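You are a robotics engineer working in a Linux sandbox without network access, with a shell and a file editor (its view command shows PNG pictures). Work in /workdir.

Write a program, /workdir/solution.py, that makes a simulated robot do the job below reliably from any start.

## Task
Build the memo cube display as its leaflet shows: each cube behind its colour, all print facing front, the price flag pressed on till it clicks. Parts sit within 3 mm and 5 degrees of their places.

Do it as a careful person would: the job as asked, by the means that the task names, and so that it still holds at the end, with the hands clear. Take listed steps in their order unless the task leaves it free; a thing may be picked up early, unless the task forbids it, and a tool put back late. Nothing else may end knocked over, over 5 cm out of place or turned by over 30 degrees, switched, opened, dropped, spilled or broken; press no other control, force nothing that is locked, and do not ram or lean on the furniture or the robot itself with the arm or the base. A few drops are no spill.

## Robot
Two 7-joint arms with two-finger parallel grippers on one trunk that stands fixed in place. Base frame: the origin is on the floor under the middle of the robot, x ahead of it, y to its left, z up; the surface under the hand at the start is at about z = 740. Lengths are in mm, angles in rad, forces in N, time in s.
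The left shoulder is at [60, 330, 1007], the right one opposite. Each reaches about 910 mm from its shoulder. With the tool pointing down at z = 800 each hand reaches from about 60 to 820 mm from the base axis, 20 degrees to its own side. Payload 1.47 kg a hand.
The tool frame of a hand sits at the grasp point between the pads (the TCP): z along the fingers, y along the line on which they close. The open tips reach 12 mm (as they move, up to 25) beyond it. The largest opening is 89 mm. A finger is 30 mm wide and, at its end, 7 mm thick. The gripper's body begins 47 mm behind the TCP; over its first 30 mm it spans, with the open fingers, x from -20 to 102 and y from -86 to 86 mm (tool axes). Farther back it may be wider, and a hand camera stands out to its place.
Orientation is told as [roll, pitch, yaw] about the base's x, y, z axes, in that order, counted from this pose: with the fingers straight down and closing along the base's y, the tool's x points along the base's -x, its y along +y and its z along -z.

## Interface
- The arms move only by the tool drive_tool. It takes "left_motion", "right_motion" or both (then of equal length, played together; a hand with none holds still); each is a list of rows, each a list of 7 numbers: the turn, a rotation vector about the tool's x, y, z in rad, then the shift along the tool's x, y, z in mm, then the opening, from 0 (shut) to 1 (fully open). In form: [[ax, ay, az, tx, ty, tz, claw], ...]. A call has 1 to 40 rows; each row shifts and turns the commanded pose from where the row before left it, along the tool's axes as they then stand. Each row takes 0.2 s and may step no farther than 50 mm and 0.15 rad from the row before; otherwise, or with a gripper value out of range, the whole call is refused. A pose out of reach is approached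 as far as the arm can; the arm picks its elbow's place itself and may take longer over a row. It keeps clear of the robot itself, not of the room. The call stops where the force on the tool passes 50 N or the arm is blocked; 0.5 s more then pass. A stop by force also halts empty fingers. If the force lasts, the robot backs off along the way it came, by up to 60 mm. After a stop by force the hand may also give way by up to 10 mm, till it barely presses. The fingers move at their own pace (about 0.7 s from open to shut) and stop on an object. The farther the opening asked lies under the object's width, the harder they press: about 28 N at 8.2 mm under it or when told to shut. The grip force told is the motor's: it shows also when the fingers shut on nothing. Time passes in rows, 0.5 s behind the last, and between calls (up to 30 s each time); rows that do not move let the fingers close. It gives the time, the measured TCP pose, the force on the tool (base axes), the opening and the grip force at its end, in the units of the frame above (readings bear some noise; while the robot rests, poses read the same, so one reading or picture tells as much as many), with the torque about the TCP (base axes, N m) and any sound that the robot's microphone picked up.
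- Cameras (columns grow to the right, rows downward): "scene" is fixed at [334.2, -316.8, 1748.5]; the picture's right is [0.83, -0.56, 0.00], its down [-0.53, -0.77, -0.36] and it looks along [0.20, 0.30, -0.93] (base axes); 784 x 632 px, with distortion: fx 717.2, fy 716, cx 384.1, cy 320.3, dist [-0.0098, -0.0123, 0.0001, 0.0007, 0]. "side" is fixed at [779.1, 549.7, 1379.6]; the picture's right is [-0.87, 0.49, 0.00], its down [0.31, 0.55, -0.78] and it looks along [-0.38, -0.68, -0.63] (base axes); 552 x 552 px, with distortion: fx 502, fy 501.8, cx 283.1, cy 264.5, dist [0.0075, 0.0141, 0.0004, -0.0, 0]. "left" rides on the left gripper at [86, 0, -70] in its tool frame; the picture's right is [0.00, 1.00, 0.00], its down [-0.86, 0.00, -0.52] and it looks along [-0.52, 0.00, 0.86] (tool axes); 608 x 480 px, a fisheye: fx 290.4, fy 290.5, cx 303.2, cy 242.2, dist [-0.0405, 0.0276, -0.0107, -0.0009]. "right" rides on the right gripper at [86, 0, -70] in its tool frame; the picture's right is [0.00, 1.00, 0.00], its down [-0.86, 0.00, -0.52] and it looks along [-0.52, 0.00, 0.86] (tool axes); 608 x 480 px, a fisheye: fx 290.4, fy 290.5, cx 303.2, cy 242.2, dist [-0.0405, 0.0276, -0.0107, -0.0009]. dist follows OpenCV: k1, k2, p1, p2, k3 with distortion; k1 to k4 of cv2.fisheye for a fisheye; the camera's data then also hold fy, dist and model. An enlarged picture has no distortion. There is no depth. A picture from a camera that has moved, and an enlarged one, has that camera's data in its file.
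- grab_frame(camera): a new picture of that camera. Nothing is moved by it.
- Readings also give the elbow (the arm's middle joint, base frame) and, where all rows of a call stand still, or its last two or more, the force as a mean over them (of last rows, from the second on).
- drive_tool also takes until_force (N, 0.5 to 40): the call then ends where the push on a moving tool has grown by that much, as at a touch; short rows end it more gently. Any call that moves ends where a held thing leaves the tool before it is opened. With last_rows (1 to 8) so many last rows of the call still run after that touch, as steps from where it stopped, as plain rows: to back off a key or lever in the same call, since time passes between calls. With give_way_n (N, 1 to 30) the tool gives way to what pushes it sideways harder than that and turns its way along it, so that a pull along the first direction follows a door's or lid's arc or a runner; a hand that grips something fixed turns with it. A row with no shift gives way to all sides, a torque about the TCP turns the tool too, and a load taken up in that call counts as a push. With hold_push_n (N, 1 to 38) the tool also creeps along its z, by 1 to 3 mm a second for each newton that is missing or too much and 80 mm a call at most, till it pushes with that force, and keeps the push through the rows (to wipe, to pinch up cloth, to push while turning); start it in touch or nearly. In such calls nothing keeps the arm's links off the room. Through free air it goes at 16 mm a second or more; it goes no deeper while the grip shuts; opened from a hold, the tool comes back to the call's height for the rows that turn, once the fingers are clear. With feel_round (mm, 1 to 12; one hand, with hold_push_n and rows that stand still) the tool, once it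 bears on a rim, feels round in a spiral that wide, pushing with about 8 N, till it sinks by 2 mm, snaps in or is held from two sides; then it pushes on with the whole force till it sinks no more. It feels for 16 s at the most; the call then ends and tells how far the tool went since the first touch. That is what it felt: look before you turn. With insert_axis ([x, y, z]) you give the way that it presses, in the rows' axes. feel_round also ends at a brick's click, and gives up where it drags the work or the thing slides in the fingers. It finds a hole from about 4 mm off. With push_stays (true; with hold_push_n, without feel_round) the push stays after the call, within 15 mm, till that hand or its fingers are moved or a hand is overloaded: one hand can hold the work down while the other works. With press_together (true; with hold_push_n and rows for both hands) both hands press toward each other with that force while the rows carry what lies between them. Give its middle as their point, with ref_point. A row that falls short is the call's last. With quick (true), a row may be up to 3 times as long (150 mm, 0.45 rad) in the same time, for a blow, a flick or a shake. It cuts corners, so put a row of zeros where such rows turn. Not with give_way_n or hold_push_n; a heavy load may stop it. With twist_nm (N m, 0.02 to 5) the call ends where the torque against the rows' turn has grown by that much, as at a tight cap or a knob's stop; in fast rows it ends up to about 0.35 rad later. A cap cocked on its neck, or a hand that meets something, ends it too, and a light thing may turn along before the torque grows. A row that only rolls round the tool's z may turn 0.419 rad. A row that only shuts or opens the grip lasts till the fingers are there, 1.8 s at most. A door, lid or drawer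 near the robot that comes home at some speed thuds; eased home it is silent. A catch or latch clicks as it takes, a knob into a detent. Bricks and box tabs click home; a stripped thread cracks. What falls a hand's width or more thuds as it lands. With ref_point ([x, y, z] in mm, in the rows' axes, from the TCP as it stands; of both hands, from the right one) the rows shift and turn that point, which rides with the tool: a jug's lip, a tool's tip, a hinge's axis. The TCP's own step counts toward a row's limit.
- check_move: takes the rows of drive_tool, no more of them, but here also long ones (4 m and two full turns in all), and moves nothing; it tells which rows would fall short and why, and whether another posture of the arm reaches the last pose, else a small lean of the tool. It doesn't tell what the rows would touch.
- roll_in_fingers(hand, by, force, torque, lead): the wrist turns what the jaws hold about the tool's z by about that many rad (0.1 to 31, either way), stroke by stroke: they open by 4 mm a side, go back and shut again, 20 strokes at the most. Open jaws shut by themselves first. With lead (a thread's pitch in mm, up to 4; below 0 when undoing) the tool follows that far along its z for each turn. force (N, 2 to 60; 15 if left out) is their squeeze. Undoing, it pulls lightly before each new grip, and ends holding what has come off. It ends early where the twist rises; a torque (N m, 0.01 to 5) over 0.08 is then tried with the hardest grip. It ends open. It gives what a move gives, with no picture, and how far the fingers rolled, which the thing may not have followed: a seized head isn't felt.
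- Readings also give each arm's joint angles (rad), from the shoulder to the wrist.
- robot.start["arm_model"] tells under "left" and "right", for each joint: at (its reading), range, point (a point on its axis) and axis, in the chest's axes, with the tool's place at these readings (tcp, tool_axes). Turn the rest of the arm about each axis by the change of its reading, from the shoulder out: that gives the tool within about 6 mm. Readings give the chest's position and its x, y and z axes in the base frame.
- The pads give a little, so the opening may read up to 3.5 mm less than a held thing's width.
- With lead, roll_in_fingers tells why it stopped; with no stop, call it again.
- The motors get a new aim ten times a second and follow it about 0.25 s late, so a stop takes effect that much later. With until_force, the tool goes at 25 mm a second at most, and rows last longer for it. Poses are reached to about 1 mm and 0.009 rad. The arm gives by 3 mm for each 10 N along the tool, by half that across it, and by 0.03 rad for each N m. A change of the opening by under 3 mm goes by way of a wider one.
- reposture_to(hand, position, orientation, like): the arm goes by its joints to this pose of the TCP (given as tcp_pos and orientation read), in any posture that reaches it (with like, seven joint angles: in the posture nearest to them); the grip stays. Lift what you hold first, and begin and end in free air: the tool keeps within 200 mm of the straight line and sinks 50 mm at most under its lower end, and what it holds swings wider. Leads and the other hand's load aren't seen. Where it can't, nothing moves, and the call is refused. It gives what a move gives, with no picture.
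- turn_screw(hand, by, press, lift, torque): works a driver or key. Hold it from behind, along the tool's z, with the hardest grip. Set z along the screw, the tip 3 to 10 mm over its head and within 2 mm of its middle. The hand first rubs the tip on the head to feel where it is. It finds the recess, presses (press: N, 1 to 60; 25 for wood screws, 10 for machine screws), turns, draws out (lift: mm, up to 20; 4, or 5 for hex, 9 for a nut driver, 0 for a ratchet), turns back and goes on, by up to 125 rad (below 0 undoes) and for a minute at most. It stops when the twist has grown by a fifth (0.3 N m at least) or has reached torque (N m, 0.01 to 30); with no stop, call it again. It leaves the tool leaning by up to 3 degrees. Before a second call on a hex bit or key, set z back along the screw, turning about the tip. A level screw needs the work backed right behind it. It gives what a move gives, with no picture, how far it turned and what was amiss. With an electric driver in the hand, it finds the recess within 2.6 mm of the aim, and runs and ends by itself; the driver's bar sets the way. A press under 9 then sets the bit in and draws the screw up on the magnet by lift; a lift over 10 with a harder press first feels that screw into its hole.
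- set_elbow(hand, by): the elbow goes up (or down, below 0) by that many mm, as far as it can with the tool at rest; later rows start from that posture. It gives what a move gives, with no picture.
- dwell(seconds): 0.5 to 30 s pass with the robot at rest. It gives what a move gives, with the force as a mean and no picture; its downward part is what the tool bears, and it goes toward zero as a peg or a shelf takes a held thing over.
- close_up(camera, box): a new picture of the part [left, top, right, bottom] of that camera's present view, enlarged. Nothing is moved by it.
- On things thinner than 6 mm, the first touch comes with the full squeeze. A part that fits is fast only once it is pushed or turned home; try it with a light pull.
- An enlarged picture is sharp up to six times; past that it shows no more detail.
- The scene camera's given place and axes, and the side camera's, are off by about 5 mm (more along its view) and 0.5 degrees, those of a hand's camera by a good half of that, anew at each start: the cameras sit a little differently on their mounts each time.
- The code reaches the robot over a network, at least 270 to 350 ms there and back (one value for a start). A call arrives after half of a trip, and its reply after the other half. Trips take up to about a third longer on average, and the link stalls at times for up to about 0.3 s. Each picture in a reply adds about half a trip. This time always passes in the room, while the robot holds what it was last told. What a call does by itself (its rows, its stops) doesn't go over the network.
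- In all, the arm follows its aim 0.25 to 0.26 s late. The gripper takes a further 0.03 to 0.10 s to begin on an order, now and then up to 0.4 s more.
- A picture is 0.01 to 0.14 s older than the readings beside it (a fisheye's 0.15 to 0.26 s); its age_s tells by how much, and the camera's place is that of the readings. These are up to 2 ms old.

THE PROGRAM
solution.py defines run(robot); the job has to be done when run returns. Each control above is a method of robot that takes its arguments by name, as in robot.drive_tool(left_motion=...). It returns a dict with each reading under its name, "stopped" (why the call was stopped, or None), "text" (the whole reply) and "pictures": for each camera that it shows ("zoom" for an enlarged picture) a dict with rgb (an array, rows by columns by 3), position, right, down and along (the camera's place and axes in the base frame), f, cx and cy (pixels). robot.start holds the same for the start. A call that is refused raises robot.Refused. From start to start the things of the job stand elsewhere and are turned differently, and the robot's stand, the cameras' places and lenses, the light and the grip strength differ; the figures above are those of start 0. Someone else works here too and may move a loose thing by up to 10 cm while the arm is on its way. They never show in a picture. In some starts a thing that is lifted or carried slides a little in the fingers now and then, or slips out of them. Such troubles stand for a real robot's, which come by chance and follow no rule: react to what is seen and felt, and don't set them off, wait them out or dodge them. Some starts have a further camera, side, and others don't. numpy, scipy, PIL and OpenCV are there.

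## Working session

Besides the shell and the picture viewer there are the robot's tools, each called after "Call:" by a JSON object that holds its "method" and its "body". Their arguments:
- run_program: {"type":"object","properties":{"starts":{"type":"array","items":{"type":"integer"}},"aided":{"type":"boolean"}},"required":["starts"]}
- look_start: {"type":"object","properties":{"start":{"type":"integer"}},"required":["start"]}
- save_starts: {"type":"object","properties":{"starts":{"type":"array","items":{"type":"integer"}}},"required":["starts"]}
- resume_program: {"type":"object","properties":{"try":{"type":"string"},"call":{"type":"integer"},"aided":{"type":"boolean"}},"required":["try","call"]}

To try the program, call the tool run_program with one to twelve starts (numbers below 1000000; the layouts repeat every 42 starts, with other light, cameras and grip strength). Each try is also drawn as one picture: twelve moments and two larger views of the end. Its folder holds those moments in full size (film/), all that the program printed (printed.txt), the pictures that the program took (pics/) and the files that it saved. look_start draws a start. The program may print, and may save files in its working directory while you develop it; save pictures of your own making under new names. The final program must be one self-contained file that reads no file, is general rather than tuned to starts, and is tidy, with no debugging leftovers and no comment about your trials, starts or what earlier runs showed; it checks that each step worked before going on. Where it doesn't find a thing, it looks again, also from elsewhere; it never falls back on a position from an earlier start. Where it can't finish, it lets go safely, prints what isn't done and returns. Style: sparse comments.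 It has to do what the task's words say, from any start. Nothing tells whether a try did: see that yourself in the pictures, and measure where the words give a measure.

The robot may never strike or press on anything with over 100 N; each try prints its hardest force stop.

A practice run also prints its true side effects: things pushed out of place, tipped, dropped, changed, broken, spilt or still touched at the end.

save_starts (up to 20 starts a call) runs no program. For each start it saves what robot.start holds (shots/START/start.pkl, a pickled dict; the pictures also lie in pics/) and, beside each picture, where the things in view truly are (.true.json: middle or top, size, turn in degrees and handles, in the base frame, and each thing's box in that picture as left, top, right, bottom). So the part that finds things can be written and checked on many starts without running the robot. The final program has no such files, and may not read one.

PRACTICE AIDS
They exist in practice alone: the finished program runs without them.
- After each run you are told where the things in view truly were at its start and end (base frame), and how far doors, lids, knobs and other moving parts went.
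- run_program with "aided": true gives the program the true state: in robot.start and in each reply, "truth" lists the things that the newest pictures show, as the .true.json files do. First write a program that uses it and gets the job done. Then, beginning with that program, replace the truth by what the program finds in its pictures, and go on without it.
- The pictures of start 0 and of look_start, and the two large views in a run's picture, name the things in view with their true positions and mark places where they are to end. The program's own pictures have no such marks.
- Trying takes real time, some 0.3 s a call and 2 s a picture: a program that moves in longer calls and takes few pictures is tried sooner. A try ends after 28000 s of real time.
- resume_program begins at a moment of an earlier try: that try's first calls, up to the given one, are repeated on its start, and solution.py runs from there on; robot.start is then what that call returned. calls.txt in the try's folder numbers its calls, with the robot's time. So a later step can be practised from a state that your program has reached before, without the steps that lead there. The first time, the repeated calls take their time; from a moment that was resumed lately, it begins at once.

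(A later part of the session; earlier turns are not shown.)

```bash
cd /workdir && cat src/30_find.py src/40_rig.py
```

```text
# ---------------------------------------------------------------- finding things

CELL, INK = 2.0, 0.18
WORKPLACE = np.array([(250, -580), (830, 470)])


def silhouette(shape, T, eye):
    """The outline that a posed shape covers on the table, as seen from the eye."""
    corners = apply(T, shape.corners)
    if corners[:, 2].min() > TABLE + 4:
        corners[:, 2] = corners[:, 2].clip(TABLE + 18)
    sight = corners - eye
    flat = eye[:2] + sight[:, :2] * ((TABLE - eye[2]) / np.minimum(sight[:, 2], -40))[:, None]
    return cv2.convexHull(flat.astype(np.float32))[:, 0]


def locate(view, shape, rest, others=(), near=None, radius=130.0):
    """Where the view may show this shape, lying as `rest` up to a turn about the vertical: (score, pose), best first."""
    size = 2 * shape.radius
    low, high = WORKPLACE if near is None else (near[:2] - radius, near[:2] + radius)
    origin = np.floor(low - 1.5 * size)
    table = grid(*[np.arange(a, b + 1.5 * size, CELL) for a, b in zip(origin, high)], [TABLE])[:, :, 0]
    coarse = table[::3, ::3]
    seen = view.sees(coarse.reshape(-1, 3), others, 3.0).reshape(coarse.shape[:2]).astype(np.float32)
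    seen = cv2.erode(cv2.resize(seen, table.shape[1::-1]), np.ones((3, 3)))
    wood = view.shows(['wood'], table)
    beyond = cv2.blur((1 - wood) * view.inside(view.project(table)), (85, 85)) > 0.8
    beyond = cv2.dilate(beyond.astype(np.uint8), np.ones((61, 61))) * (cv2.blur(wood, (25, 25)) < 0.7)
    own = view.shows(shape.colours, table) * seen * (1 - beyond)
    inner = cv2.dilate(0.6 * own + (0.4 - 1.4 * wood) * seen * (1 - beyond), np.ones((2, 2)))
    maps = np.dstack([inner, wood * seen - own + 0.4 * (1 - seen)]).astype(np.float32)
    rest = shift(*-apply(rest, shape.middle) * (1, 1, 0)) @ rest
    gain = 1 - (apply(rest, shape.middle)[2] - TABLE) / (view.eye[2] - TABLE)

    def match(at, yaw, slack):
        T = shift(*at) @ turn(z=yaw) @ rest
        outline = (silhouette(shape, T, view.eye) - origin) / CELL
        first, last = np.floor(outline.min(0)).astype(int) - 5, np.ceil(outline.max(0)).astype(int) + 6
        if (first < slack).any() or (last + slack > maps.shape[:2]).any():
            return -1.0, at, yaw
        mask = np.zeros(last - first, np.uint8)
        cv2.fillConvexPoly(mask, np.rint((outline - first)[:, ::-1] * 16).astype(np.int32), 1, cv2.LINE_8, 4)
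        away = cv2.distanceTransform(1 - mask, cv2.DIST_L2, 3)
        ring = (away > 1.2) & (away < 4)
        template = np.dstack([mask / mask.sum(), ring / ring.sum()]).astype(np.float32) / 2
        window = maps[first[0] - slack:last[0] + slack, first[1] - slack:last[1] + slack]
        _, score, _, (column, row) = cv2.minMaxLoc(cv2.matchTemplate(window, template, cv2.TM_CCORR))
        return score, at + (np.array([row, column]) - slack) * CELL * gain, yaw

    by_wood = cv2.blur(wood * seen, (int(size * 0.6) // 2 + 8,) * 2) > 0.15
    spots = view.eye[:2] + (table[(own > 0.5) & by_wood][:, :2] - view.eye[:2]) * gain
    spots = spots[((spots > low) & (spots < high)).all(1)]
    step = 30 + size / 8
    cells, counts = np.unique(np.rint(spots / step), axis=0, return_counts=True)
    turns = np.linspace(0, PI, int(size / 5), endpoint=False)
    rough = [max((match(cell * step, yaw, int(step / CELL * 0.8)) for yaw in turns), key=lambda m: m[0])
             for cell in cells[counts >= 3]]
    found = []
    for score, at, yaw in sorted(rough, key=lambda m: -m[0])[:12]:
        for span in (turns[1], turns[1] / 3):
            score, at, yaw = max((match(at, yaw + d, 4) for d in np.linspace(-span, span, 7)), key=lambda m: m[0])
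        found.append((score, shift(*at) @ turn(z=yaw) @ rest))
    found.sort(key=lambda f: -f[0])
    return [(score, T) for i, (score, T) in enumerate(found)
            if all(norm(T[:2, 3] - U[:2, 3]) > 22 for _, U in found[:i])]


def table_under(view):
    """The spot of the table behind every third pixel."""
    return view.on_level(grid(range(0, view.height, 3), range(0, view.width, 3))[..., ::-1], TABLE)


def unexplained(view, colours, known):
    """The pixels of these colours that belong neither to a known part nor to what stands round the workplace."""
    spots, mask = table_under(view), 0
    flat, size = spots.reshape(-1, 3), spots.shape[:2]
    near = ((spots[..., :2] > WORKPLACE[0]) & (spots[..., :2] < WORKPLACE[1] + 40)).all(-1)
    foreign = np.uint8((view.tints[::3, ::3] != 0) & view.sees(flat, known).reshape(size))
    _, blobs = cv2.connectedComponents(cv2.morphologyEx(foreign, cv2.MORPH_OPEN, np.ones((4, 4))))
    outside = np.bincount(blobs.ravel(), ~near.ravel()) > 0.35 * np.bincount(blobs.ravel())
    near &= cv2.dilate(np.uint8(outside[blobs] & (blobs > 0)), np.ones((7, 7))) == 0
    for colour in colours:
        alike = [(shape, T) for shape, T in known if colour in shape.colours and shape is not BASE]
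        free = np.float32(near & view.sees(flat, alike, 2.0).reshape(size))
        mask = mask + view.mask([colour]) * cv2.resize(free, (view.width, view.height))
    return mask


def tumbled(views, shape, spot, known):
    """Poses near the spot, turned any way, in which the shape's outline holds its colours in all views; best first."""
    rng, centre, some = np.random.default_rng(0), shape.skin.mean(0), slice(None, None, len(shape.points) // 70)
    points, a, b = shape.points[some] - centre, shape.normal_a[some], shape.normal_b[some]
    masks = [unexplained(view, shape.colours + COLOURS * (shape is FENCE), known) for view in views]

    def rate(at, turns, blur):
        R, scores = turns.as_matrix(), []
        for view, mask in zip(views, masks):
            image = cv2.GaussianBlur(mask, (0, 0), 0.7 * blur * view.scale(spot))
            sight = np.einsum('nji,nj->ni', R, view.eye - at)[:, None] - points
            rim = (sight * a).sum(-1) * (sight * b).sum(-1) < 0
            inner, outer = (sample(image, view.project(at[:, None] + (points + d * (a + b)) @ R.transpose(0, 2, 1)))
                            for d in (-blur, blur))
            scores.append(((1.3 * inner - outer) * rim).sum(1) / np.maximum(rim.sum(1), 1))
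        sunk = TABLE - 2 - at[:, 2] - (R[:, 2] @ points.T).min(1)
        return np.mean(scores, axis=0) - sunk.clip(0) / 30

    cells = grid(*[np.arange(-190, 191, 5)] * 2, np.arange(2, 100, 5)).reshape(-1, 3) + (*spot[:2], TABLE)
    weights = np.exp(-(norm(cells - spot) / 130) ** 2)
    for view, mask in zip(views, masks):
        weights *= np.where(view.sees(cells), 0.02 + sample(cv2.blur(mask, (7, 7)), view.project(cells)), 0.15)
    at = cells[rng.choice(len(cells), 12000, p=weights / weights.sum())]
    turns = Rotation.random(len(at), 0).as_matrix()
    flat = Rotation.from_euler('xz', np.column_stack([rng.integers(0, 4, 6000) * PI / 2, rng.uniform(-PI, PI, 6000)]))
    turns = Rotation.from_matrix(np.vstack([turns[:6000], flat.as_matrix()]))
    for kept, stride in zip(np.geomspace(400, 40, 16).astype(int), np.geomspace(8, 1, 16)):
        blur = max(2.0, 0.7 * stride)
        best = np.argsort(-rate(at, turns, blur))[:kept].repeat(14)
        moved = np.arange(len(best))[:, None] % 14 > 0
        at = at[best] + moved * rng.normal(0, 0.7 * stride, (len(best), 3))
        turns = turns[best] * Rotation.from_rotvec(moved * rng.normal(0, stride, (len(best), 3)) / np.sqrt(
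            (points ** 2).sum(1).mean() - (points ** 2).mean(0)) * 0.7)
        best = rate(at, turns, blur).reshape(-1, 14).argmax(1) + 14 * np.arange(len(best) // 14)
        at, turns = at[best], turns[best]
    scores = rate(at, turns, 2.0)
    found = [(scores[i], pose(at[i], turns[i].as_rotvec()) @ shift(*-centre)) for i in np.argsort(-scores)]
    return [(score, T) for i, (score, T) in enumerate(found)
            if all(shape.depths(apply(inv(U) @ T, shape.corners)).min(1).mean() > 5 for _, U in found[:i])]


def colours_at(views, shape, T, points, others):
    """The log colours, against the wood, of these points of a posed shape, from the view that shows most of them."""
    world = apply(T, points)
    square = [abs(unit(apply(inv(T), view.eye) - shape.middle)[1]) for view in views]
    seen = [view.sees(world, [(shape, T), *others]) & (cos > 0.22) for cos, view in zip(square, views)]
    best = np.argmax([some.sum() * cos ** 2 for some, cos in zip(seen, square)])
    view = views[best]
    return np.log(sample(view.smooth(1), view.project(world))[seen[best]] + 4) - view.camera.wood


def label_ink(views, cube, T, others):
    """How much ink lies where the label's bold line belongs, for each quarter turn of the cube; nothing if unseen."""
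    world = apply(T, grid(np.linspace(-22, 22, 111), np.linspace(-22, 22, 111), [50.1])[:, :, 0])
    ink, weight = 0, 1e-6
    for view in views:
        light = np.log(sample(view.smooth(0.5), view.project(world)).max(-1) + 4)
        seen = view.sees(world.reshape(-1, 3), [(cube, T), *others]).reshape(light.shape)
        seen = seen * max(0, unit(view.eye - world[55, 55]) @ T[:3, 2] - 0.2)
        ink, weight = ink + cv2.morphologyEx(light, cv2.MORPH_BLACKHAT, np.ones((9, 9))) * seen, weight + seen
    return np.array([np.rot90(ink / weight, -quarters)[15:96, 58:73].mean() for quarters in range(4)])


def label_side(cube, T, views, others):
    """The cube's pose with z through its label or, if none shows, through the side that shows least."""
    faces = [T @ about(cube.middle, turn(*PI / 2 * np.array(axis)))
             for axis in ((0, 0, 0), (1, 0, 0), (2, 0, 0), (3, 0, 0), (0, 1, 0), (0, 3, 0))]
    inks = [label_ink(views, cube, U, others).max() for U in faces]
    dbg('label', np.round(inks, 2), np.round([U[2, 2] for U in faces], 2))
    if max(inks) > INK:
        return faces[np.argmax(inks)]
    return faces[np.argmin([ink + (abs(U[2, 2]) > 0.7) for ink, U in zip(inks, faces)])]


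def facing(shape, T, views, others):
    """The pose turned so that the print (or the notch) lies where the shape has it."""
    if shape in CUBES.values():
        scores = label_ink(views, shape, T, others)
    else:
        seen = [colours_at(views, shape, U, MARKS[shape], others) for U in (T, T @ turn(z=PI))]
        scores = [marks.std(0).max() if len(marks) > len(MARKS[shape]) / 5 else 0.2 for marks in seen]
    dbg('facing', shape.name, np.round(scores, 2))
    return T @ turn(z=2 * PI * np.argmax(scores) / len(scores))


def patch_colours(T, views, others):
    """The colours on the fence, from left to right; None if they aren't plain to see."""
    misses = []
    for x in BAYS:
        seen = colours_at(views, FENCE, T, grid(np.arange(x - 14, x + 14), [-1.6], [15, 16.5, 18]).reshape(-1, 3), others)
        if len(seen) < 10:
            return None
        red, green, blue = np.median(seen, axis=0)
        misses.append([np.hypot(red - green - TINTS[c][0][0], blue - green - TINTS[c][0][1]) for c in COLOURS])
    order = min(itertools.permutations(range(4)), key=lambda p: np.choose(p, np.transpose(misses)).sum())
    dbg('patches', order, np.round(np.array(misses, float), 2).tolist())
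    return [COLOURS[i] for i in order] if np.choose(order, np.transpose(misses)).mean() < 0.3 else None


class FreeSpace:
    """What the pictures prove of the room between the known things."""

    def __init__(self, views, known):
        self.maps = []
        for view in views:
            spots = table_under(view)
            flat = spots.reshape(-1, 3)
            explained = (view.sees(flat) & ~view.sees(flat, known, 4.0)).reshape(spots.shape[:2]).astype(np.uint8)
            free = cv2.resize(explained, (view.width, view.height), interpolation=cv2.INTER_NEAREST) | (view.tints == 0)
            self.maps.append((view, cv2.distanceTransform(free, cv2.DIST_L2, 3)))

    def room(self, points):
        """The least distance that each point can have from anything unknown."""
        return np.max([sample(away, view.project(points)) * view.inside(view.project(points))
                       * norm(points - view.eye) / view.focal[0] for view, away in self.maps], axis=0)


# ---------------------------------------------------------------- the robot

DOWN = np.diag([-1.0, 1.0, -1.0, 1.0])
OPEN, HIGH, CAMERA_AT = 89.0, 945.0, (86.2, 0.0, -70.0)


class Trouble(Exception):
    """A step did not work."""


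class Hopeless(Trouble):
    """Another try would not help."""


class Astray(Trouble):
    """A part has ended up somewhere near a spot."""

    def __init__(self, text, spot):
        super().__init__(text)
        self.spot = spot


def tool_at(at, yaw=0.0, lean=0.0):
    """The tool pointing down, its camera looking toward `yaw` and raised by `lean`."""
    return shift(*at) @ turn(z=yaw) @ turn(y=-lean) @ DOWN


def heading(tool):
    return np.arctan2(-tool[0, 1], tool[1, 1])


def raised(T, by):
    return shift(z=by) @ T


def at_least(T, height):
    return raised(T, max(0.0, height - T[2, 3]))


class Rig:
    """The robot's readings, cameras and arms."""

    def __init__(self, robot):
        self.robot, self.readings, self.snaps = robot, dict(robot.start), 0
        self.cameras = {name: Camera(name, picture) for name, picture in robot.start['pictures'].items()}
        self.arms = {side: Arm(self, side) for side in ('left', 'right')}

    def call(self, name, **arguments):
        try:
            reply = getattr(self.robot, name)(**arguments)
        except self.robot.Refused as refusal:
            raise Trouble(f'{name} was refused: {refusal}')
        self.readings.update(reply)
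        self.snaps += any(line.startswith('heard') and 'snap' in line for line in reply['text'].splitlines())
        dbg('  sound', sound(self)) if sound(self) else None
        return reply

    def view(self, picture, camera):
        view = View(picture, self.cameras[camera])
        if camera in self.arms:
            view.stated[:3, 3] += self.arms[camera].camera_bias
        for arm in self.arms.values():
            own = arm.side == camera
            shape = (fingers_shape if own else hand_shape)(round(arm.width))
            view.blockers.append((shape, arm.pose, 1.0 if own else 3.0))
        return view

    def preview(self, camera, tool=None):
        """A view with no picture: what the camera has in sight, a hand's from that pose of its tool."""
        view = View(self.cameras[camera].lens, self.cameras[camera])
        if camera in self.arms:
            arm = self.arms[camera]
            tool = arm.pose if tool is None else tool
            view.stated, view.blockers = tool @ arm.camera, [(fingers_shape(round(arm.opening)), tool, 4.0)]
        return view

    def look(self, camera):
        return self.view(self.call('grab_frame', camera=camera)['pictures'][camera], camera)

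    def zoom(self, camera, points, margin=12.0):
        """An enlarged picture that holds these points, as far as the camera shows them."""
        blank = self.preview(camera)
        size, reach = np.array([blank.width, blank.height]), 0.78 * blank.focal[0] if camera in self.arms else np.inf
        pixels = np.clip(np.clip(blank.project(points), size / 2 - reach, size / 2 + reach), 0, size)
        half = np.ptp(pixels, axis=0) / 2 + margin * blank.scale(np.mean(points, axis=0))
        half = np.minimum(np.maximum(half, max(half.max() * 0.6, size[0] / 12)), size / 2)
        middle = np.clip((pixels.min(0) + pixels.max(0)) / 2, half, size - half)
        part = [int(v) for v in (*(middle - half), *(middle + half))]
        return self.view(self.call('close_up', camera=camera, box=part)['pictures']['zoom'], camera)


class Arm:
    """One arm; the biases make its readings, its camera's and those of the other arm agree."""

    def __init__(self, rig, side):
        self.rig, self.side, self.bias, self.camera_bias = rig, side, np.zeros(3), np.zeros(3)
        self.sign = 1 if side == 'left' else -1
        self.shoulder = np.array(rig.readings['chest position']) + rig.readings['arm_model'][side]['point'][0]
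        self.camera = inv(self.pose) @ View(rig.cameras[side].lens, None).stated
        self.camera[:3, 3] = CAMERA_AT
        self.aim, self.opening, self.load, self.held, self.span = self.pose, OPEN, None, None, 0.0
        self.home = tool_at((300, self.sign * 520, 1080), self.sign * 1.2)

    def reading(self, name):
        return np.array(self.rig.readings[f'{self.side}_{name}'], float)

    @property
    def pose(self):
        T = shift(*self.reading('tcp_pos') + self.bias)
        T[:3, :3] = Rotation.from_euler('xyz', self.reading('orientation')).as_matrix()
        return T @ DOWN

    @property
    def width(self):
        return float(np.clip(self.reading('width'), 0, OPEN))

    @property
    def carried(self):
        return self.pose @ self.held

    def rebias(self, by):
        self.bias, self.camera_bias, self.aim = self.bias + by, self.camera_bias + by, shift(*by) @ self.aim

    def wrist(self, tool):
        return apply(tool, (0, 0, -247)) - self.shoulder

    def spare_reach(self, tool):
        wrist = self.wrist(tool)
        return 645 - np.hypot(norm(wrist[:2]) - 76 * max(-tool[2, 2], 0), wrist[2])

    def within_reach(self, tool):
        """The pose, drawn toward the shoulder as far as it has to be."""
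        while self.spare_reach(tool) < 12:
            tool = shift(*unit(self.wrist(tool)[:2]) * -4) @ tool
        return tool

    def last_joint(self, tool):
        """Where the last joint would stand with the tool there, and the tool's turn on the way."""
        now = self.reading('joint angles')[6]
        forearm = self.wrist(self.aim) + self.shoulder - self.reading('elbow')
        bearings = [np.arctan2(v[1], v[0]) for v in (forearm, self.wrist(tool))]
        swing = wrap(bearings[1] - bearings[0])
        joint = wrap(now + self.sign * (heading(tool) - heading(self.aim) - swing) + 0.1) - 0.1
        return joint, self.sign * (joint - now) + swing

    def strain(self, tool):
        return 12 * max(0, abs(self.last_joint(tool)[0]) - 2.75) + max(0, 25 - self.spare_reach(tool)) / 5

    def drive(self, poses, **options):
        """One call through these poses, a row each; tells why it was stopped, if it was."""
        rows, start, last = [], self.aim, self.aim
        for T in poses:
            step, last = inv(last) @ T, T
            rows.append([float(v) for v in (*rotvec(step), *step[:3, 3], np.clip(self.opening / OPEN, 0, 1))])
        stopped = self.rig.call('drive_tool', **{f'{self.side}_motion': rows}, **options)['stopped']
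        if stopped and 'until_force' in options:
            way = (last - self.aim)[:3, 3]
            last = between(self.aim, last, way @ (self.pose - self.aim)[:3, 3] / (way @ way))
        elif stopped or 'hold_push_n' in options:
            last = self.pose
        distance, angle = apart(last, self.pose)
        self.aim = self.pose if distance > 5 + 0.8 * norm(self.reading('ft_force')) or angle > 0.05 else last
        self.check_hold(start)
        return stopped

    def check_hold(self, start):
        if self.load and self.width < self.span - 2 - self.span / 15:
            name, self.load, back = self.load.name, None, (start - self.pose)[:3, 3]
            dbg('LOST', name, self.pose[:3, 3].round(), self.width, tail(self.rig))
            raise Astray(f'the {name} slipped out of the fingers', self.pose[:3, 3] + unit(back) * min(norm(back), 60))

    @staticmethod
    def path(start, goal, step, spin=None):
        """Even steps from start to goal; spin is the turn about the vertical on the way."""
        if spin is None:
            spin = wrap(heading(goal) - heading(start))
        rest = rotvec(inv(turn(z=spin) @ start) @ goal)
        way = goal[:3, 3] - start[:3, 3]
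        count = max(1, int(np.ceil(max(norm(way) / step, (abs(spin) + norm(rest)) / 0.14))))
        poses = [turn(z=spin * t) @ start @ turn(*(rest * t)) for t in np.arange(1, count + 1) / count]
        for i, T in enumerate(poses):
            T[:3, 3] = start[:3, 3] + way * (i + 1) / count
        return poses

    def follow(self, poses, **options):
        """Drives through the poses; tells whether the tool got to the last."""
        for i in range(0, len(poses), 40):
            if self.drive(poses[i:i + 40], **options):
                return False
        distance, angle = apart(poses[-1], self.pose)
        return distance < 10 and angle < 0.05

    def line(self, goal, step=30.0, **options):
        return self.follow(self.path(self.aim, goal, step), **options)

    def through(self, stops):
        """Goes through these poses, which may point any way."""
        legs = [self.path(start, goal, 30.0, 0.0) for start, goal in zip([self.aim, *stops], stops)]
        if not self.follow(sum(legs, []) + stops[-1:]):
            raise Trouble(f'the {self.side} hand could not turn')
        dbg('through', self.side, self.reading('joint angles'), self.reading('elbow'))

    def feel(self, goal, step, leeway=3.0):
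        """Goes to the goal so slowly that a touch can stop it; tells whether one did, within the leeway."""
        touched = not self.line(goal, step, until_force=4)
        if touched and apart(goal, self.pose)[0] > leeway:
            raise Trouble(f'the {self.side} hand met something')
        return touched

    def travel(self, goal, height=HIGH):
        """Goes up to that height, over to the goal and down; wide turns are made away from the table's back."""
        for attempt in range(4):
            if self.aim[2, 3] > HIGH - 80:
                self.raise_elbow()
            joint, spin = self.last_joint(goal)
            if attempt == 2 and abs(joint) > 2.6:
                spin -= self.sign * np.sign(joint) * 2 * PI
            stops = [at_least(T, height) for T in (self.aim, self.aim, goal, goal)]
            if abs(spin) > 0.6:
                stops[1:3] = [shift(x=min(0, 540 - T[0, 3])) @ T for T in stops[1:3]]
            poses, last = [], self.aim
            for i, T in enumerate([*map(self.within_reach, stops), goal]):
                if max(apart(last, T)) > 0.01 or i == 2:
                    poses += self.path(last, T, 45.0, spin if i == 2 else None)
                    last = T
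            if self.follow(poses + [goal]):
                dbg('  at', self.side[0], goal[:3, 3].round(), round(joint, 2), self.reading('joint angles'), quiet=True)
                return
            dbg('travel short', self.side, goal[:3, 3].round(), apart(goal, self.pose), round(joint, 2), self.reading('joint angles'), self.rig.readings['stopped'])
            if self.rig.readings['stopped']:
                break
            self.unwind()
        raise Trouble(f'the {self.side} hand did not get to {goal[:3, 3].round()}')

    def park(self):
        if apart(self.pose, self.home)[0] > 20:
            self.travel(self.home, HIGH + 40)
            self.unwind()

    def unwind(self):
        """Swings the shoulder round to its other posture if that is farther from the joints' limits."""
        if np.abs(self.reading('joint angles')[[0, 2]]).sum() > PI + 0.5:
            self.line(self.within_reach(at_least(self.aim, HIGH + 120)))
            joints = self.reading('joint angles')
            joints[:3] = wrap(joints[0] + PI), -joints[1], wrap(joints[2] + PI)
            with contextlib.suppress(Trouble):
                self.rig.call('reposture_to', hand=self.side, position=self.reading('tcp_pos').tolist(),
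                              orientation=self.reading('orientation').tolist(), like=joints.tolist())
                self.aim = self.pose
                dbg('  unwound', self.side, self.reading('joint angles'), quiet=True)

    def raise_elbow(self):
        """Brings the elbow back over the line from the shoulder to the wrist."""
        aside = unit(np.cross(self.wrist(self.aim), UP)) @ (self.reading('elbow') - self.shoulder)
        if abs(aside) > 70:
            with contextlib.suppress(Trouble):
                self.rig.call('set_elbow', hand=self.side, by=300.0)
                self.aim = self.pose
                dbg('  elbow', round(aside), self.reading('joint angles'), quiet=True)

    def settle(self, goal, points):
        """Moves to the goal so that these points (tool frame) stand over their places."""
        self.follow(self.path(self.aim, goal, 15.0) + [goal])
        for gain in (0.8, 0.5, 0.3):
            want, now = apply(goal, points).mean(0), apply(self.pose, points).mean(0)
            twist = rotvec(goal @ inv(self.pose))
            dbg('  settle', (want - now).round(2), (twist * 1000).round(1), quiet=True)
            if norm(want - now) < 0.8 and norm(twist) < 0.009 or norm(self.reading('ft_force')) > 8:
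                break
            self.line(pose(now + gain * (want - now), gain * twist) @ shift(*-now) @ self.aim)

    def grip(self, opening):
        self.opening = opening
        self.drive([self.aim])

    def watching(self, point, yaw, slope, distance):
        """The tool pose whose camera looks at the point, toward `yaw` and down by `slope`."""
        tool = tool_at((0, 0, 0), yaw, np.arctan2(self.camera[2, 2], -self.camera[0, 2]) - slope)
        tool[:3, 3] = point - apply(tool @ self.camera, (0, 0, distance))
        return tool
```

```bash
cd /workdir && cat src/50_ways.py src/60_bench.py
```

```text
# ---------------------------------------------------------------- ways to hold and to fit the parts

PARTS = (*CUBES.values(), HEADER, FLAG, FENCE, DIVIDER)
SEATS = {FENCE: shift(0, FENCE_Y, FLOOR), HEADER: shift(0, HEADER_Y, FLOOR),
         FLAG: shift(TAB_X, HEADER_Y, FLOOR + HEADER_TOP)}
STANDING = (10, 10, 1, 0.5, 0.5, 10)
LEANING = (10, 10, 1, 4, 0.5, 10)
SWEEP = list(grid((420, 660), (-400, -170, 60, 290), [TABLE]).reshape(-1, 3))
# Where the watching hand's camera may stand: the slope of its sight, its distance and the tool's lean.
POSTS = ((0.45, 620, 0.5), (0.45, 620, 0.15), (0.55, 480, 0.45), (0.55, 480, 0.0), (0.65, 400, 0.35), (0.65, 400, 0.0))

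# A part goes in through gates, its leading end first. A gate gives how far the part keeps off the wall at that end,
# the heights of both ends over the seat (before it, after it, and under which it is passed), the force that ends
# a try, and two ways to try beside.
Gate = collections.namedtuple('Gate', 'inward before after passed force ways')
ALONG, ACROSS, LEAD, TRAIL = np.array([(1, 0, 0), (0, 1, 1), (0, 1, 0.1), (0, 0, 1)])
GATES = {DIVIDER: [Gate(1.5, (29, 29), (21, 21), (24.5, 24.5), 3, (ACROSS, ALONG)),
                   Gate(0, (21, 21), (5, 5), (7.5, 7.5), 5, (ALONG, ACROSS)),
                   Gate(-0.3, (5, 5), (-4, -4), (2.2, 2.2), 4, (-ALONG, TRAIL))],
         FENCE: [Gate(0, (26, 36), (19, 29), (22, 34), 2, (LEAD, ALONG)),
                 Gate(0, (17, 27), (14, 18), (22, 22), 5, (TRAIL, ALONG))],
         HEADER: [Gate(2, (26, 32), (19, 25), (22, 29), 2.5, (ACROSS, ALONG)),
                  Gate(0, (19, 26), (12, 19), (17, 22), 2.5, (TRAIL, ALONG)),
                  Gate(0, (16, 16), (-6, -6), (2.2, 2.2), 8, (ACROSS, ALONG))],
         FLAG: [Gate(0, (13, 13), (2, 2), (6.5, 6.5), 3, (ACROSS, ALONG))],
         **{cube: [Gate(0, (32, 32), (26, 26), (28, 28), 4, (ALONG, TRAIL)),
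                   Gate(0, (26, 26), (18, 18), (21, 21), 4, (ACROSS, ALONG)),
                   Gate(0, (18, 18), (-7, -7), (2.2, 2.2), 8, (ALONG, ACROSS))] for cube in CUBES.values()}}
PECKS = [(0, 0), (0.8, 0), (-0.8, 0), (0, 0.8), (0, -0.8), (1.6, 0), (-1.6, 0), (0.8, 1), (-0.8, -1), (-0.8, 1), (0.8, -1)]


def is_cube(shape):
    return shape in CUBES.values()


def rest_of(shape):
    return shift(z=TABLE + 6 * (shape in HOLDERS))


def stands(shape, T):
    return T[2, 2] > 0.99 and abs(T[2, 3] - rest_of(shape)[2, 3]) < 4


def holder(shape, T):
    return [(HOLDERS[shape], level(T))] if shape in HOLDERS and stands(shape, T) else []


def resting(shape, T, spot):
    """The pose in which a part lies on the table at the spot, with the side up that is uppermost in T."""
    top = max([*T[:3, :3].T, *-T[:3, :3].T], key=lambda axis: axis[2])
    T = turn(*unit(np.cross(top, UP)) * np.arccos(min(top[2], 1))) @ T
    return shift(*(spot - apply(T, shape.middle))[:2], TABLE - apply(T, shape.corners)[:, 2].min()) @ T


# A way to hold a part: the tool's pose in the part's frame, the width between the pads and the side that the hand comes from.
Grip = collections.namedtuple('Grip', 'cost hold width side')


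def top_grips(shape):
    def grip(cost, x, z, yaw, lean=0.0):
        return Grip(cost, tool_at((x, 0, z), yaw, lean) @ shift(z=-fingertip(shape.thickness)), shape.thickness, UP)

    if is_cube(shape):
        return [grip(20 * abs(lean) + (z - 28) / 4, 0, z + 12 * abs(lean), yaw, lean)
                for yaw in (0, PI / 2, PI, -PI / 2) for lean in (0, -0.15, 0.15, -0.3, 0.3) for z in (28, 34, 39)]
    if shape is FENCE:
        ends = [grip(5 - 2 * end + 10 * lean + abs(x - 99) / 4, end * x * np.cos(yaw), 13, yaw, -end * lean)
                for yaw in (0, PI) for end in (1, -1) for x in (99, 104, 109) for lean in (0.1, 0.2, 0.3, 0.4, 0.5)]
        return ends + [grip(0, x, 14, yaw) for x in BAYS[1:3] for yaw in (0, PI)]
    depth, aside = {DIVIDER: (14, 12), HEADER: (84, -30), FLAG: (20, 0)}[shape]
    return [grip(20 * abs(lean) + 10 * bool(x), x, depth + 16 * abs(lean), yaw, lean)
            for x in {0, aside} for yaw in (0, PI) for lean in (0, -0.15, 0.15, -0.3, 0.3, -0.45, 0.45)]


def side_grips(shape):
    """The grips for a part that lies on its side; a plate is taken by its edges."""
    def grip(cost, x, z, width, depth, yaw, roll=0.0):
        hold = tool_at((x, 0, z), yaw, PI / 2) @ turn(z=roll) @ shift(z=depth - fingertip(width))
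        return Grip(cost, hold, width, -hold[:3, 2])

    faces, ends = (PI / 2, -PI / 2), (0, PI)
    if is_cube(shape):
        return [grip(-depth / 4, 0, 21, shape.thickness, depth, yaw) for yaw in faces + ends for depth in (0, -10)]
    if shape is FLAG:
        return [grip(0, 0, -1, 32, 6, yaw) for yaw in faces] + [grip(0, 0, -1, 18, 0, yaw) for yaw in ends]
    if shape is HEADER:
        return [grip(0, TAB_X, HEADER_TOP + 17.5, 20, 1.5, yaw) for yaw in faces]
    if shape is FENCE:
        return [grip(abs(x) / 10, x, 12, 24, 1.5, yaw, roll) for x in (*BAYS, -110, 110) for yaw in faces for roll in faces]
    return ([grip(0, 0, 12, 70, 1.5, yaw) for yaw in faces]
            + [grip(5, -24, 16.5, 33, 1.5, yaw, roll) for yaw in faces for roll in faces])


def by_edges(shape, grip):
    return grip.side is not UP and shape in HOLDERS


def measure(shape, T, views, others, span=6.0):
    """The pose of a part that stands near T, and the share of its edges that were found."""
    T = pose((*T[:2, 3], 0), (0, 0, yaw_of(T))) @ rest_of(shape)
    T = search(shape, T, views, (span, span, 0, 0, 0, min(100 * span / shape.radius, 15)), others + holder(shape, T))
    if shape in HOLDERS:
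        T = search(shape, T, views, (shape.radius / 4, 2, 0, 8, 0, 0), others + holder(shape, T))
    return fit(shape, T, views, LEANING if shape in HOLDERS else STANDING, others + holder(shape, T))


def measure_fallen(shape, T, views, others):
    """The pose of a part that lies any way near T, and the share of its edges that were found."""
    centre = shape.skin.mean(0)

    def refine(T, reach):
        return fit(shape, T, views, (5, 5, 5, 10, 10, 10), others, T @ shift(*centre), reach)

    T = refine(T, 4.0)[0]
    if shape is FLAG:
        flips = [refine(T @ about((0, 0, 9), turn(quarters * PI / 2)), 3.0) for quarters in range(4)]
    else:
        flips = [refine(T @ about(centre, turn(*PI * axis)), 3.0) for axis in np.eye(4, 3)]
    dbg('flips', [round(support, 2) for _, support in flips])
    T, support = best_fit(flips)
    if is_cube(shape):
        T = label_side(shape, T, views, others)
    return T if shape in (DIVIDER, HEADER) else facing(shape, T, views, others), support


# ---------------------------------------------------------------- what is where

class Bench:
    """Finds the base and the parts, and keeps track of them."""

    def __init__(self, rig):
        self.rig, self.left, self.right = rig, rig.arms['left'], rig.arms['right']
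        self.base, self.whole, self.placed, self.loose = None, BASE, [], []
        self.last_seen, self.drops = collections.defaultdict(list), collections.defaultdict(list)
        self.origins, self.mistaken, self.missed, self.space, self.order = [], [], [], None, None

    def other(self, arm):
        return self.left if arm is self.right else self.right

    def nearest(self, point):
        return self.left if point[1] > 30 else self.right

    def use(self, arm):
        self.other(arm).park()
        return arm

    def overview(self):
        self.use(self.right).park()
        return self.rig.look('scene')

    def display(self):
        return [(BASE, self.base)] + [(shape, self.base @ seat) for shape, seat in self.placed]

    def known(self):
        return self.display() + self.loose

    def holders(self):
        return [block for shape, T in self.loose + self.origins for block in holder(shape, T)]

    def note(self, shape, T):
        self.loose.append((shape, T))
        self.last_seen[shape].append(apply(T, shape.middle))

    def forget(self, T):
        self.loose = [thing for thing in self.loose if thing[1] is not T]

    def add(self, shape, seat):
        self.placed.append((shape, seat))
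        pieces = BASE.pieces + [apply(seat, piece) for part, seat in self.placed for piece in part.pieces]
        self.whole = Shape('display', pieces, self.whole.colours + shape.colours, 3.0, 0.8)

    def calibrate(self, arm):
        """Fits the arm's camera to the base as seen from several sides; gives the base in this arm's readings."""
        camera, middle = self.rig.cameras[arm.side], apply(self.base, BASE.middle)
        bearing = np.arctan2(*(middle - arm.shoulder)[1::-1])
        views, drifts = [], []
        for yaw, slope, aside in ((0.7, 0.95, 0), (1.7, 1.4, -90), (1.7, 1.4, 90), (2.9, 1.15, 0), (4.1, 1.05, 0)):
            tool = arm.watching(middle, bearing + arm.sign * yaw, slope, 290) @ shift(y=aside)
            tool = at_least(shift(x=min(0, middle[0] + 70 - tool[0, 3])) @ tool, HIGH - 15)
            arm.travel(arm.within_reach(tool), HIGH - 15)
            views.append(self.rig.zoom(arm.side, apply(self.base, BASE.corners), 25))
            drifts.append(views[-1].stated[:3, 3] - apply(arm.pose, CAMERA_AT))
        tries = [[fit(BASE, search(BASE, self.base @ turn(z=yaw), [view], (25, 25, 0, 0, 0, 5)), [view],
                      (9, 9, 5, 1, 1, 5), reach=4) for view in views] for yaw in (0, PI)]
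        poses = [T for T, _ in max(tries, key=lambda fits: sum(support for _, support in fits))]
        T = remount(BASE, poses, views)
        for reach in (3, 1.5):
            T, support = fit(BASE, T, views, (20, 20, 5, 1, 1, 10), reach=reach, cameras=[camera])
        for view in views: dump(view, 'cal' + arm.side, BASE, T)
        dbg('cal', arm.side, T[:3, 3].round(1), np.degrees(rotvec(T)).round(2), round(support, 2), camera.mount[:3, 3].round(1))
        if support < 0.65:
            camera.mount = np.eye(4)
            raise Trouble('the base was not found')
        arm.camera_bias = arm.camera_bias - np.mean(drifts, axis=0)
        return shift(*-np.mean(drifts, axis=0)) @ T

    def prepare(self):
        """Finds the base and brings all cameras and both arms to agree on it."""
        self.spot_base()
        for arm in (self.right, self.left):
            T = self.calibrate(self.use(arm))
            if arm is self.right:
                self.base = level(raised(T, TABLE - T[2, 3]))
            arm.rebias(self.base[:3, 3] - T[:3, 3])
        scene = self.overview()
        close = [self.rig.zoom('scene', apply(self.base, BASE.corners), 40)]
        seen = search(BASE, self.base, close, (28, 28, 0, 0, 0, 2))
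        scene.camera.mount = inv(close[0].stated) @ self.base @ inv(seen) @ close[0].pose
        for reach in (4, 1.5):
            fit(BASE, self.base, close, [0] * 6, reach=reach, cameras=[scene.camera])
        dump(scene, 'scene')
        self.survey(scene, PARTS)

    def spot_base(self):
        """Looks for the base, with all that is in it, from above."""
        near = self.base[:3, 3] if self.placed else None
        for _, T in locate(self.overview(), self.whole, shift(z=TABLE), near=near, radius=150.0)[:3]:
            view = [self.rig.zoom('scene', apply(T, BASE.corners), 30)]
            tries = [search(self.whole, T @ turn(z=yaw), view, (20, 20, 0, 0, 0, 8)) for yaw in (0, PI)]
            T, support = best_fit(fit(self.whole, U, view, STANDING, reach=3) for U in tries)
            dbg('spot base', round(support, 2), err(self.rig, BASE, T))
            if support > 0.45:
                self.base = T
                return
        raise Trouble('the base was not found')

    def base_in(self, view, held, yaw_slack, needed):
        """The base's pose in this view, if that share of its edges is found."""
        slack, best = (5, 5, 0.5, 0.3, 0.3, yaw_slack), (self.base, 0.0)
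        for span, doubt in (((4, 4, 0, 0, 0, 2), 0), ((24, 24, 0, 0, 0, 10), 0.06)):
            T, support = fit(self.whole, search(self.whole, self.base, [view], span, held), [view], slack, held)
            best = best_fit([best, (T, support - doubt)])
            if best[1] > 0.72:
                break
        T, support = fit(BASE, best[0], [view], (0.3, 0.3, 0.1, 0.05, 0.05, 0.3), self.display()[1:] + held, reach=1.0)
        dbg('base', view.camera.name, round(best[1], 2), round(support, 2), delta(self.base, T))
        dump(view, 'base', BASE, T)
        if best[1] < needed:
            raise Trouble('the base is not where it was')
        return T

    def missing(self, shape):
        return (3 if shape is DIVIDER else 1) - sum(other is shape for other, _ in self.placed + self.loose)

    def taken(self, shape, T):
        """Whether a known thing already fills that place."""
        points = apply(T, shape.skin)
        return any(np.mean(other.depths(apply(inv(U), points)).min(1) < 5) > 0.3 for other, U in self.known())

    def survey(self, view, shapes, near=None, radius=140.0):
        """Notes the parts that this view shows and that a closer picture bears out."""
        for shape in filter(self.missing, shapes):
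            found = locate(view, shape, rest_of(shape), self.known(), near, radius)
            if near is None:
                wrong = [spot for other, spot in self.mistaken if other is shape]
                found = [(score, T) for score, T in found if all(norm(T[:2, 3] - spot) > 40 for spot in wrong)]
            for score, T in found[:self.missing(shape) + 3]:
                if score > 0.35 and self.missing(shape) and not self.taken(shape, T):
                    close = self.rig.zoom(view.camera.name, apply(T, shape.corners), 20)
                    T, support = measure(shape, T, [close], self.known(), 10.0)
                    dbg('survey', view.camera.name, shape.name, round(score, 2), round(support, 2), err(self.rig, shape, T), quiet=True)
                    dump(close, 'survey', shape, T)
                    if support > 0.45 and score + support > 1.2 and not self.taken(shape, T):
                        self.note(shape, T)

    def sightings(self, shape, drops_first):
        """Looks ever more widely for a part; yields its pose, or None, after each close look."""
        def noted():
            while guesses := [T for other, T in self.loose if other is shape]:
                yield self.inspect(shape, guesses[0])

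        fallen = (self.hunt(shape, spot) for spot in self.drops[shape][:-4:-1])
        yield from itertools.chain(fallen if drops_first else (), noted(), fallen)
        self.survey(self.overview(), PARTS)
        yield from noted()
        hints = self.last_seen[shape][:-3:-1] + self.last_seen[HEADER][-1:] * (shape is FENCE)
        spots = hints + sorted(SWEEP, key=lambda spot: norm(spot - np.mean(hints or SWEEP, axis=0)))
        for spot in spots:
            arm = self.use(self.nearest(spot))
            arm.opening = 0.0
            with contextlib.suppress(Trouble):
                arm.travel(arm.within_reach(tool_at((spot[0] - 70, spot[1] + 90 * (shape is FENCE), HIGH + 40))))
            view = self.rig.look(arm.side)
            dump(view, 'sweep')
            self.survey(view, [shape], spot, 200.0)
            yield from noted()
        for spot in spots:
            yield self.hunt(shape, spot)

    def find(self, shape, drops_first=False):
        T = next((T for T in self.sightings(shape, drops_first) if T is not None), None)
        if T is None:
            raise Hopeless(f'the {shape.name} was not found')
        return T

    def inspect(self, shape, guess):
        """Looks from two sides at a part that should stand there; gives its pose, facing the right way."""
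        arm = self.use(self.nearest(guess[:3, 3]))
        self.forget(guess)
        height = HIGH + 60 * (shape is HEADER)
        tool = min((at_least(level(guess) @ grip.hold, height) for grip in top_grips(shape) if not grip.cost), key=arm.strain)
        views, wides, arm.opening = [], [], 0.0
        for side in (-1, 1):
            eye = apply(tool @ shift(y=150 * side), arm.camera[:3, 3])
            hidden = [other.hides(apply(inv(U) @ guess, shape.skin), apply(inv(U), eye)) for other, U in self.known()]
            arm.travel(arm.within_reach(tool @ shift(y=side * (150 if np.any(hidden, 0).mean() < 0.4 else 20))))
            wides.append(self.rig.look(arm.side))
            views.append(self.rig.zoom(arm.side, apply(guess, shape.corners)))
        T, _ = measure(shape, guess, views, self.known())
        others = self.known() + holder(shape, T)
        T, support = fit(shape, facing(shape, T, views, others), views, LEANING, others)
        dbg('inspect', shape.name, round(support, 2), err(self.rig, shape, T))
        for view in views: dump(view, 'inspect', shape, T)
        if support < 0.45:
            self.mistaken.append((shape, guess[:2, 3]))
            return None
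        if is_cube(shape) and label_ink(views, shape, T, others).max() < INK:
            return self.hunt(shape, T[:3, 3])
        if shape is FENCE:
            self.order = patch_colours(T, views, others) or self.order
        self.review(T[:3, 3], wides, [(shape, T)])
        self.note(shape, T)
        self.survey(wides[-1], [shape], T[:3, 3], 100.0)
        self.map_space(wides)
        return T

    def review(self, spot, views, others=()):
        """Measures the known parts near the spot afresh, and forgets those that have gone."""
        for shape, T in list(self.loose):
            if norm(T[:2, 3] - spot[:2]) < 130:
                self.forget(T)
                T, support = measure(shape, T, views, [*self.known(), *others])
                dbg('  neighbour', shape.name, round(support, 2), err(self.rig, shape, T))
                if support > 0.4:
                    self.loose.append((shape, T))

    def map_space(self, views):
        self.space = FreeSpace([*views, self.rig.look('scene')], self.known() + self.holders())

    def circle(self, spot, distance):
        """Takes a hand's camera round the spot; yields its name at each stop."""
        arm = self.use(self.nearest(spot))
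        arm.opening, bearing = 0.0, np.arctan2(*(spot - arm.shoulder)[1::-1])
        for yaw in (0.6, 2.3, 4.0):
            tool = arm.watching(spot, bearing + arm.sign * yaw, 1.1, distance)
            tool = shift(*unit((spot - tool[:3, 3]) * (1, 1, 0)) * -25) @ tool
            beyond = apply(tool, [(0, 0, 0), CAMERA_AT])[:, 0].max() - 740
            with contextlib.suppress(Trouble):
                arm.travel(arm.within_reach(at_least(shift(x=-max(beyond, 0)) @ tool, HIGH)))
            yield arm.side

    def hunt(self, shape, spot):
        """Looks round a spot for a part that may lie any way; gives its pose."""
        spot = np.array([*spot[:2], TABLE + 15])
        wides = [self.rig.look(camera) for camera in self.circle(spot, 360)]
        self.review(spot, wides)
        known = self.known()
        guesses = tumbled(wides, shape, spot, known)
        for view in wides: dump(view, 'hunt', shape, guesses[0][1], known=known, spot=spot)
        for score, guess in guesses[:2]:
            dbg('hunt', shape.name, round(score, 2), err(self.rig, shape, guess), np.degrees(np.arccos(guess[2, 2])).round())
            if score < 0.35:
                break
            views = [self.rig.zoom(camera, apply(guess, shape.corners), 15)
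                     for camera in self.circle(apply(guess, shape.middle), 230 + shape.radius / 2)]
            T, support = measure_fallen(shape, guess, views, known)
            dbg('hunted', round(support, 2), err(self.rig, shape, T), np.degrees(np.arccos(T[2, 2])).round())
            for view in views: dump(view, 'hunted', shape, T, known=known, guess=guess)
            if support > 0.5:
                self.note(shape, T)
                self.map_space(wides)
                return T
        return None

    def check(self, arm, shape, T, others):
        """Sees that the part, unless it is hidden, is still at T; gives its pose afresh."""
        view, others = [self.rig.zoom(arm.side, apply(T, shape.corners))], others + holder(shape, T)
        if Outline(view[0], shape, T, others).count < 20:
            return T
        frame = shift(*apply(T, shape.middle))
        U = search(shape, T, view, (3, 3, 0, 0, 0, 2), others, frame)
        U, support = fit(shape, U, view, (2, 2, 0.3, 0.4, 0.4, 2), others, frame)
        dbg('check', round(support, 2), delta(T, U))
        dump(view[0], 'check', shape, U)
        if support < 0.45:
            raise Trouble(f'the {shape.name} has moved')
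        return U

    def post(self, arm):
        """Brings the other hand to where its camera sees the face of the plate that the arm holds."""
        shape, T, watcher = arm.load, arm.carried, self.other(arm)
        options, spine = [], [(0, 0, 0), (0, 0, -120), (0, 0, -247)]
        limb = apply(arm.pose, [(0, 0, 0), CAMERA_AT, (0, 0, -120), (0, 0, -247)])
        limb = np.vstack([limb, (limb[3] + arm.shoulder) / 2 + 150 * UP])
        wanted, watcher.opening = np.vstack([apply(T, shape.points[::5]), apply(self.base, BASE.points[::20])]), OPEN
        for yaw, (slope, distance, lean) in itertools.product(np.arange(0, 2 * PI, PI / 12), POSTS):
            eye = T[:3, 3] - distance * apply(turn(z=yaw) @ turn(y=slope), (1, 0, 0))
            station = tool_at((0, 0, 0), yaw, lean)
            station = at_least(shift(*eye - apply(station, watcher.camera[:3, 3])) @ station, HIGH - 15)
            own = apply(station, spine)
            gap = norm(np.linspace(own, apply(watcher.pose, spine), 8)[..., None, :] - limb).min()
            if (gap > 190 and watcher.spare_reach(station) > 20 and norm(watcher.wrist(station)) > 290
                    and own[:, 0].min() > 190 and own[:, 0].max() < 660 and watcher.sign * (own[2] - limb[3])[1] > 60):
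                cost = 6 * np.cos(yaw - yaw_of(T)) ** 2 + max(0, 280 - gap) / 50 + distance / 400
                unseen = 1 - self.rig.preview(watcher.side, station).sees(wanted).mean()
                options.append((cost + 8 * unseen + watcher.strain(station), station))
        for cost, station in sorted(options, key=lambda option: option[0])[:3]:
            dbg('post', round(cost, 1), station[:3, 3].round(), round(heading(station), 2), len(options))
            with contextlib.suppress(Trouble):
                watcher.travel(station)
                return watcher
        dbg('NO POST')
        return None

    def views_of_base(self, arm, watcher, shape, T, needed=0.4):
        """Measures the base afresh; gives pictures of it and of the part at T that agree on its place."""
        points = np.vstack([apply(self.base, BASE.corners), apply(T, shape.corners)])
        views = [self.rig.zoom(arm.side, points)]
        self.base = self.base_in(views[0], [(shape, T)], 3, needed)
        if watcher:
            view = self.rig.zoom(watcher.side, points, 18)
            with contextlib.suppress(Trouble):
                view.stated = self.base @ inv(self.base_in(view, [(shape, T)], 1, 0.5)) @ view.stated
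                views.append(view)
        return views
```

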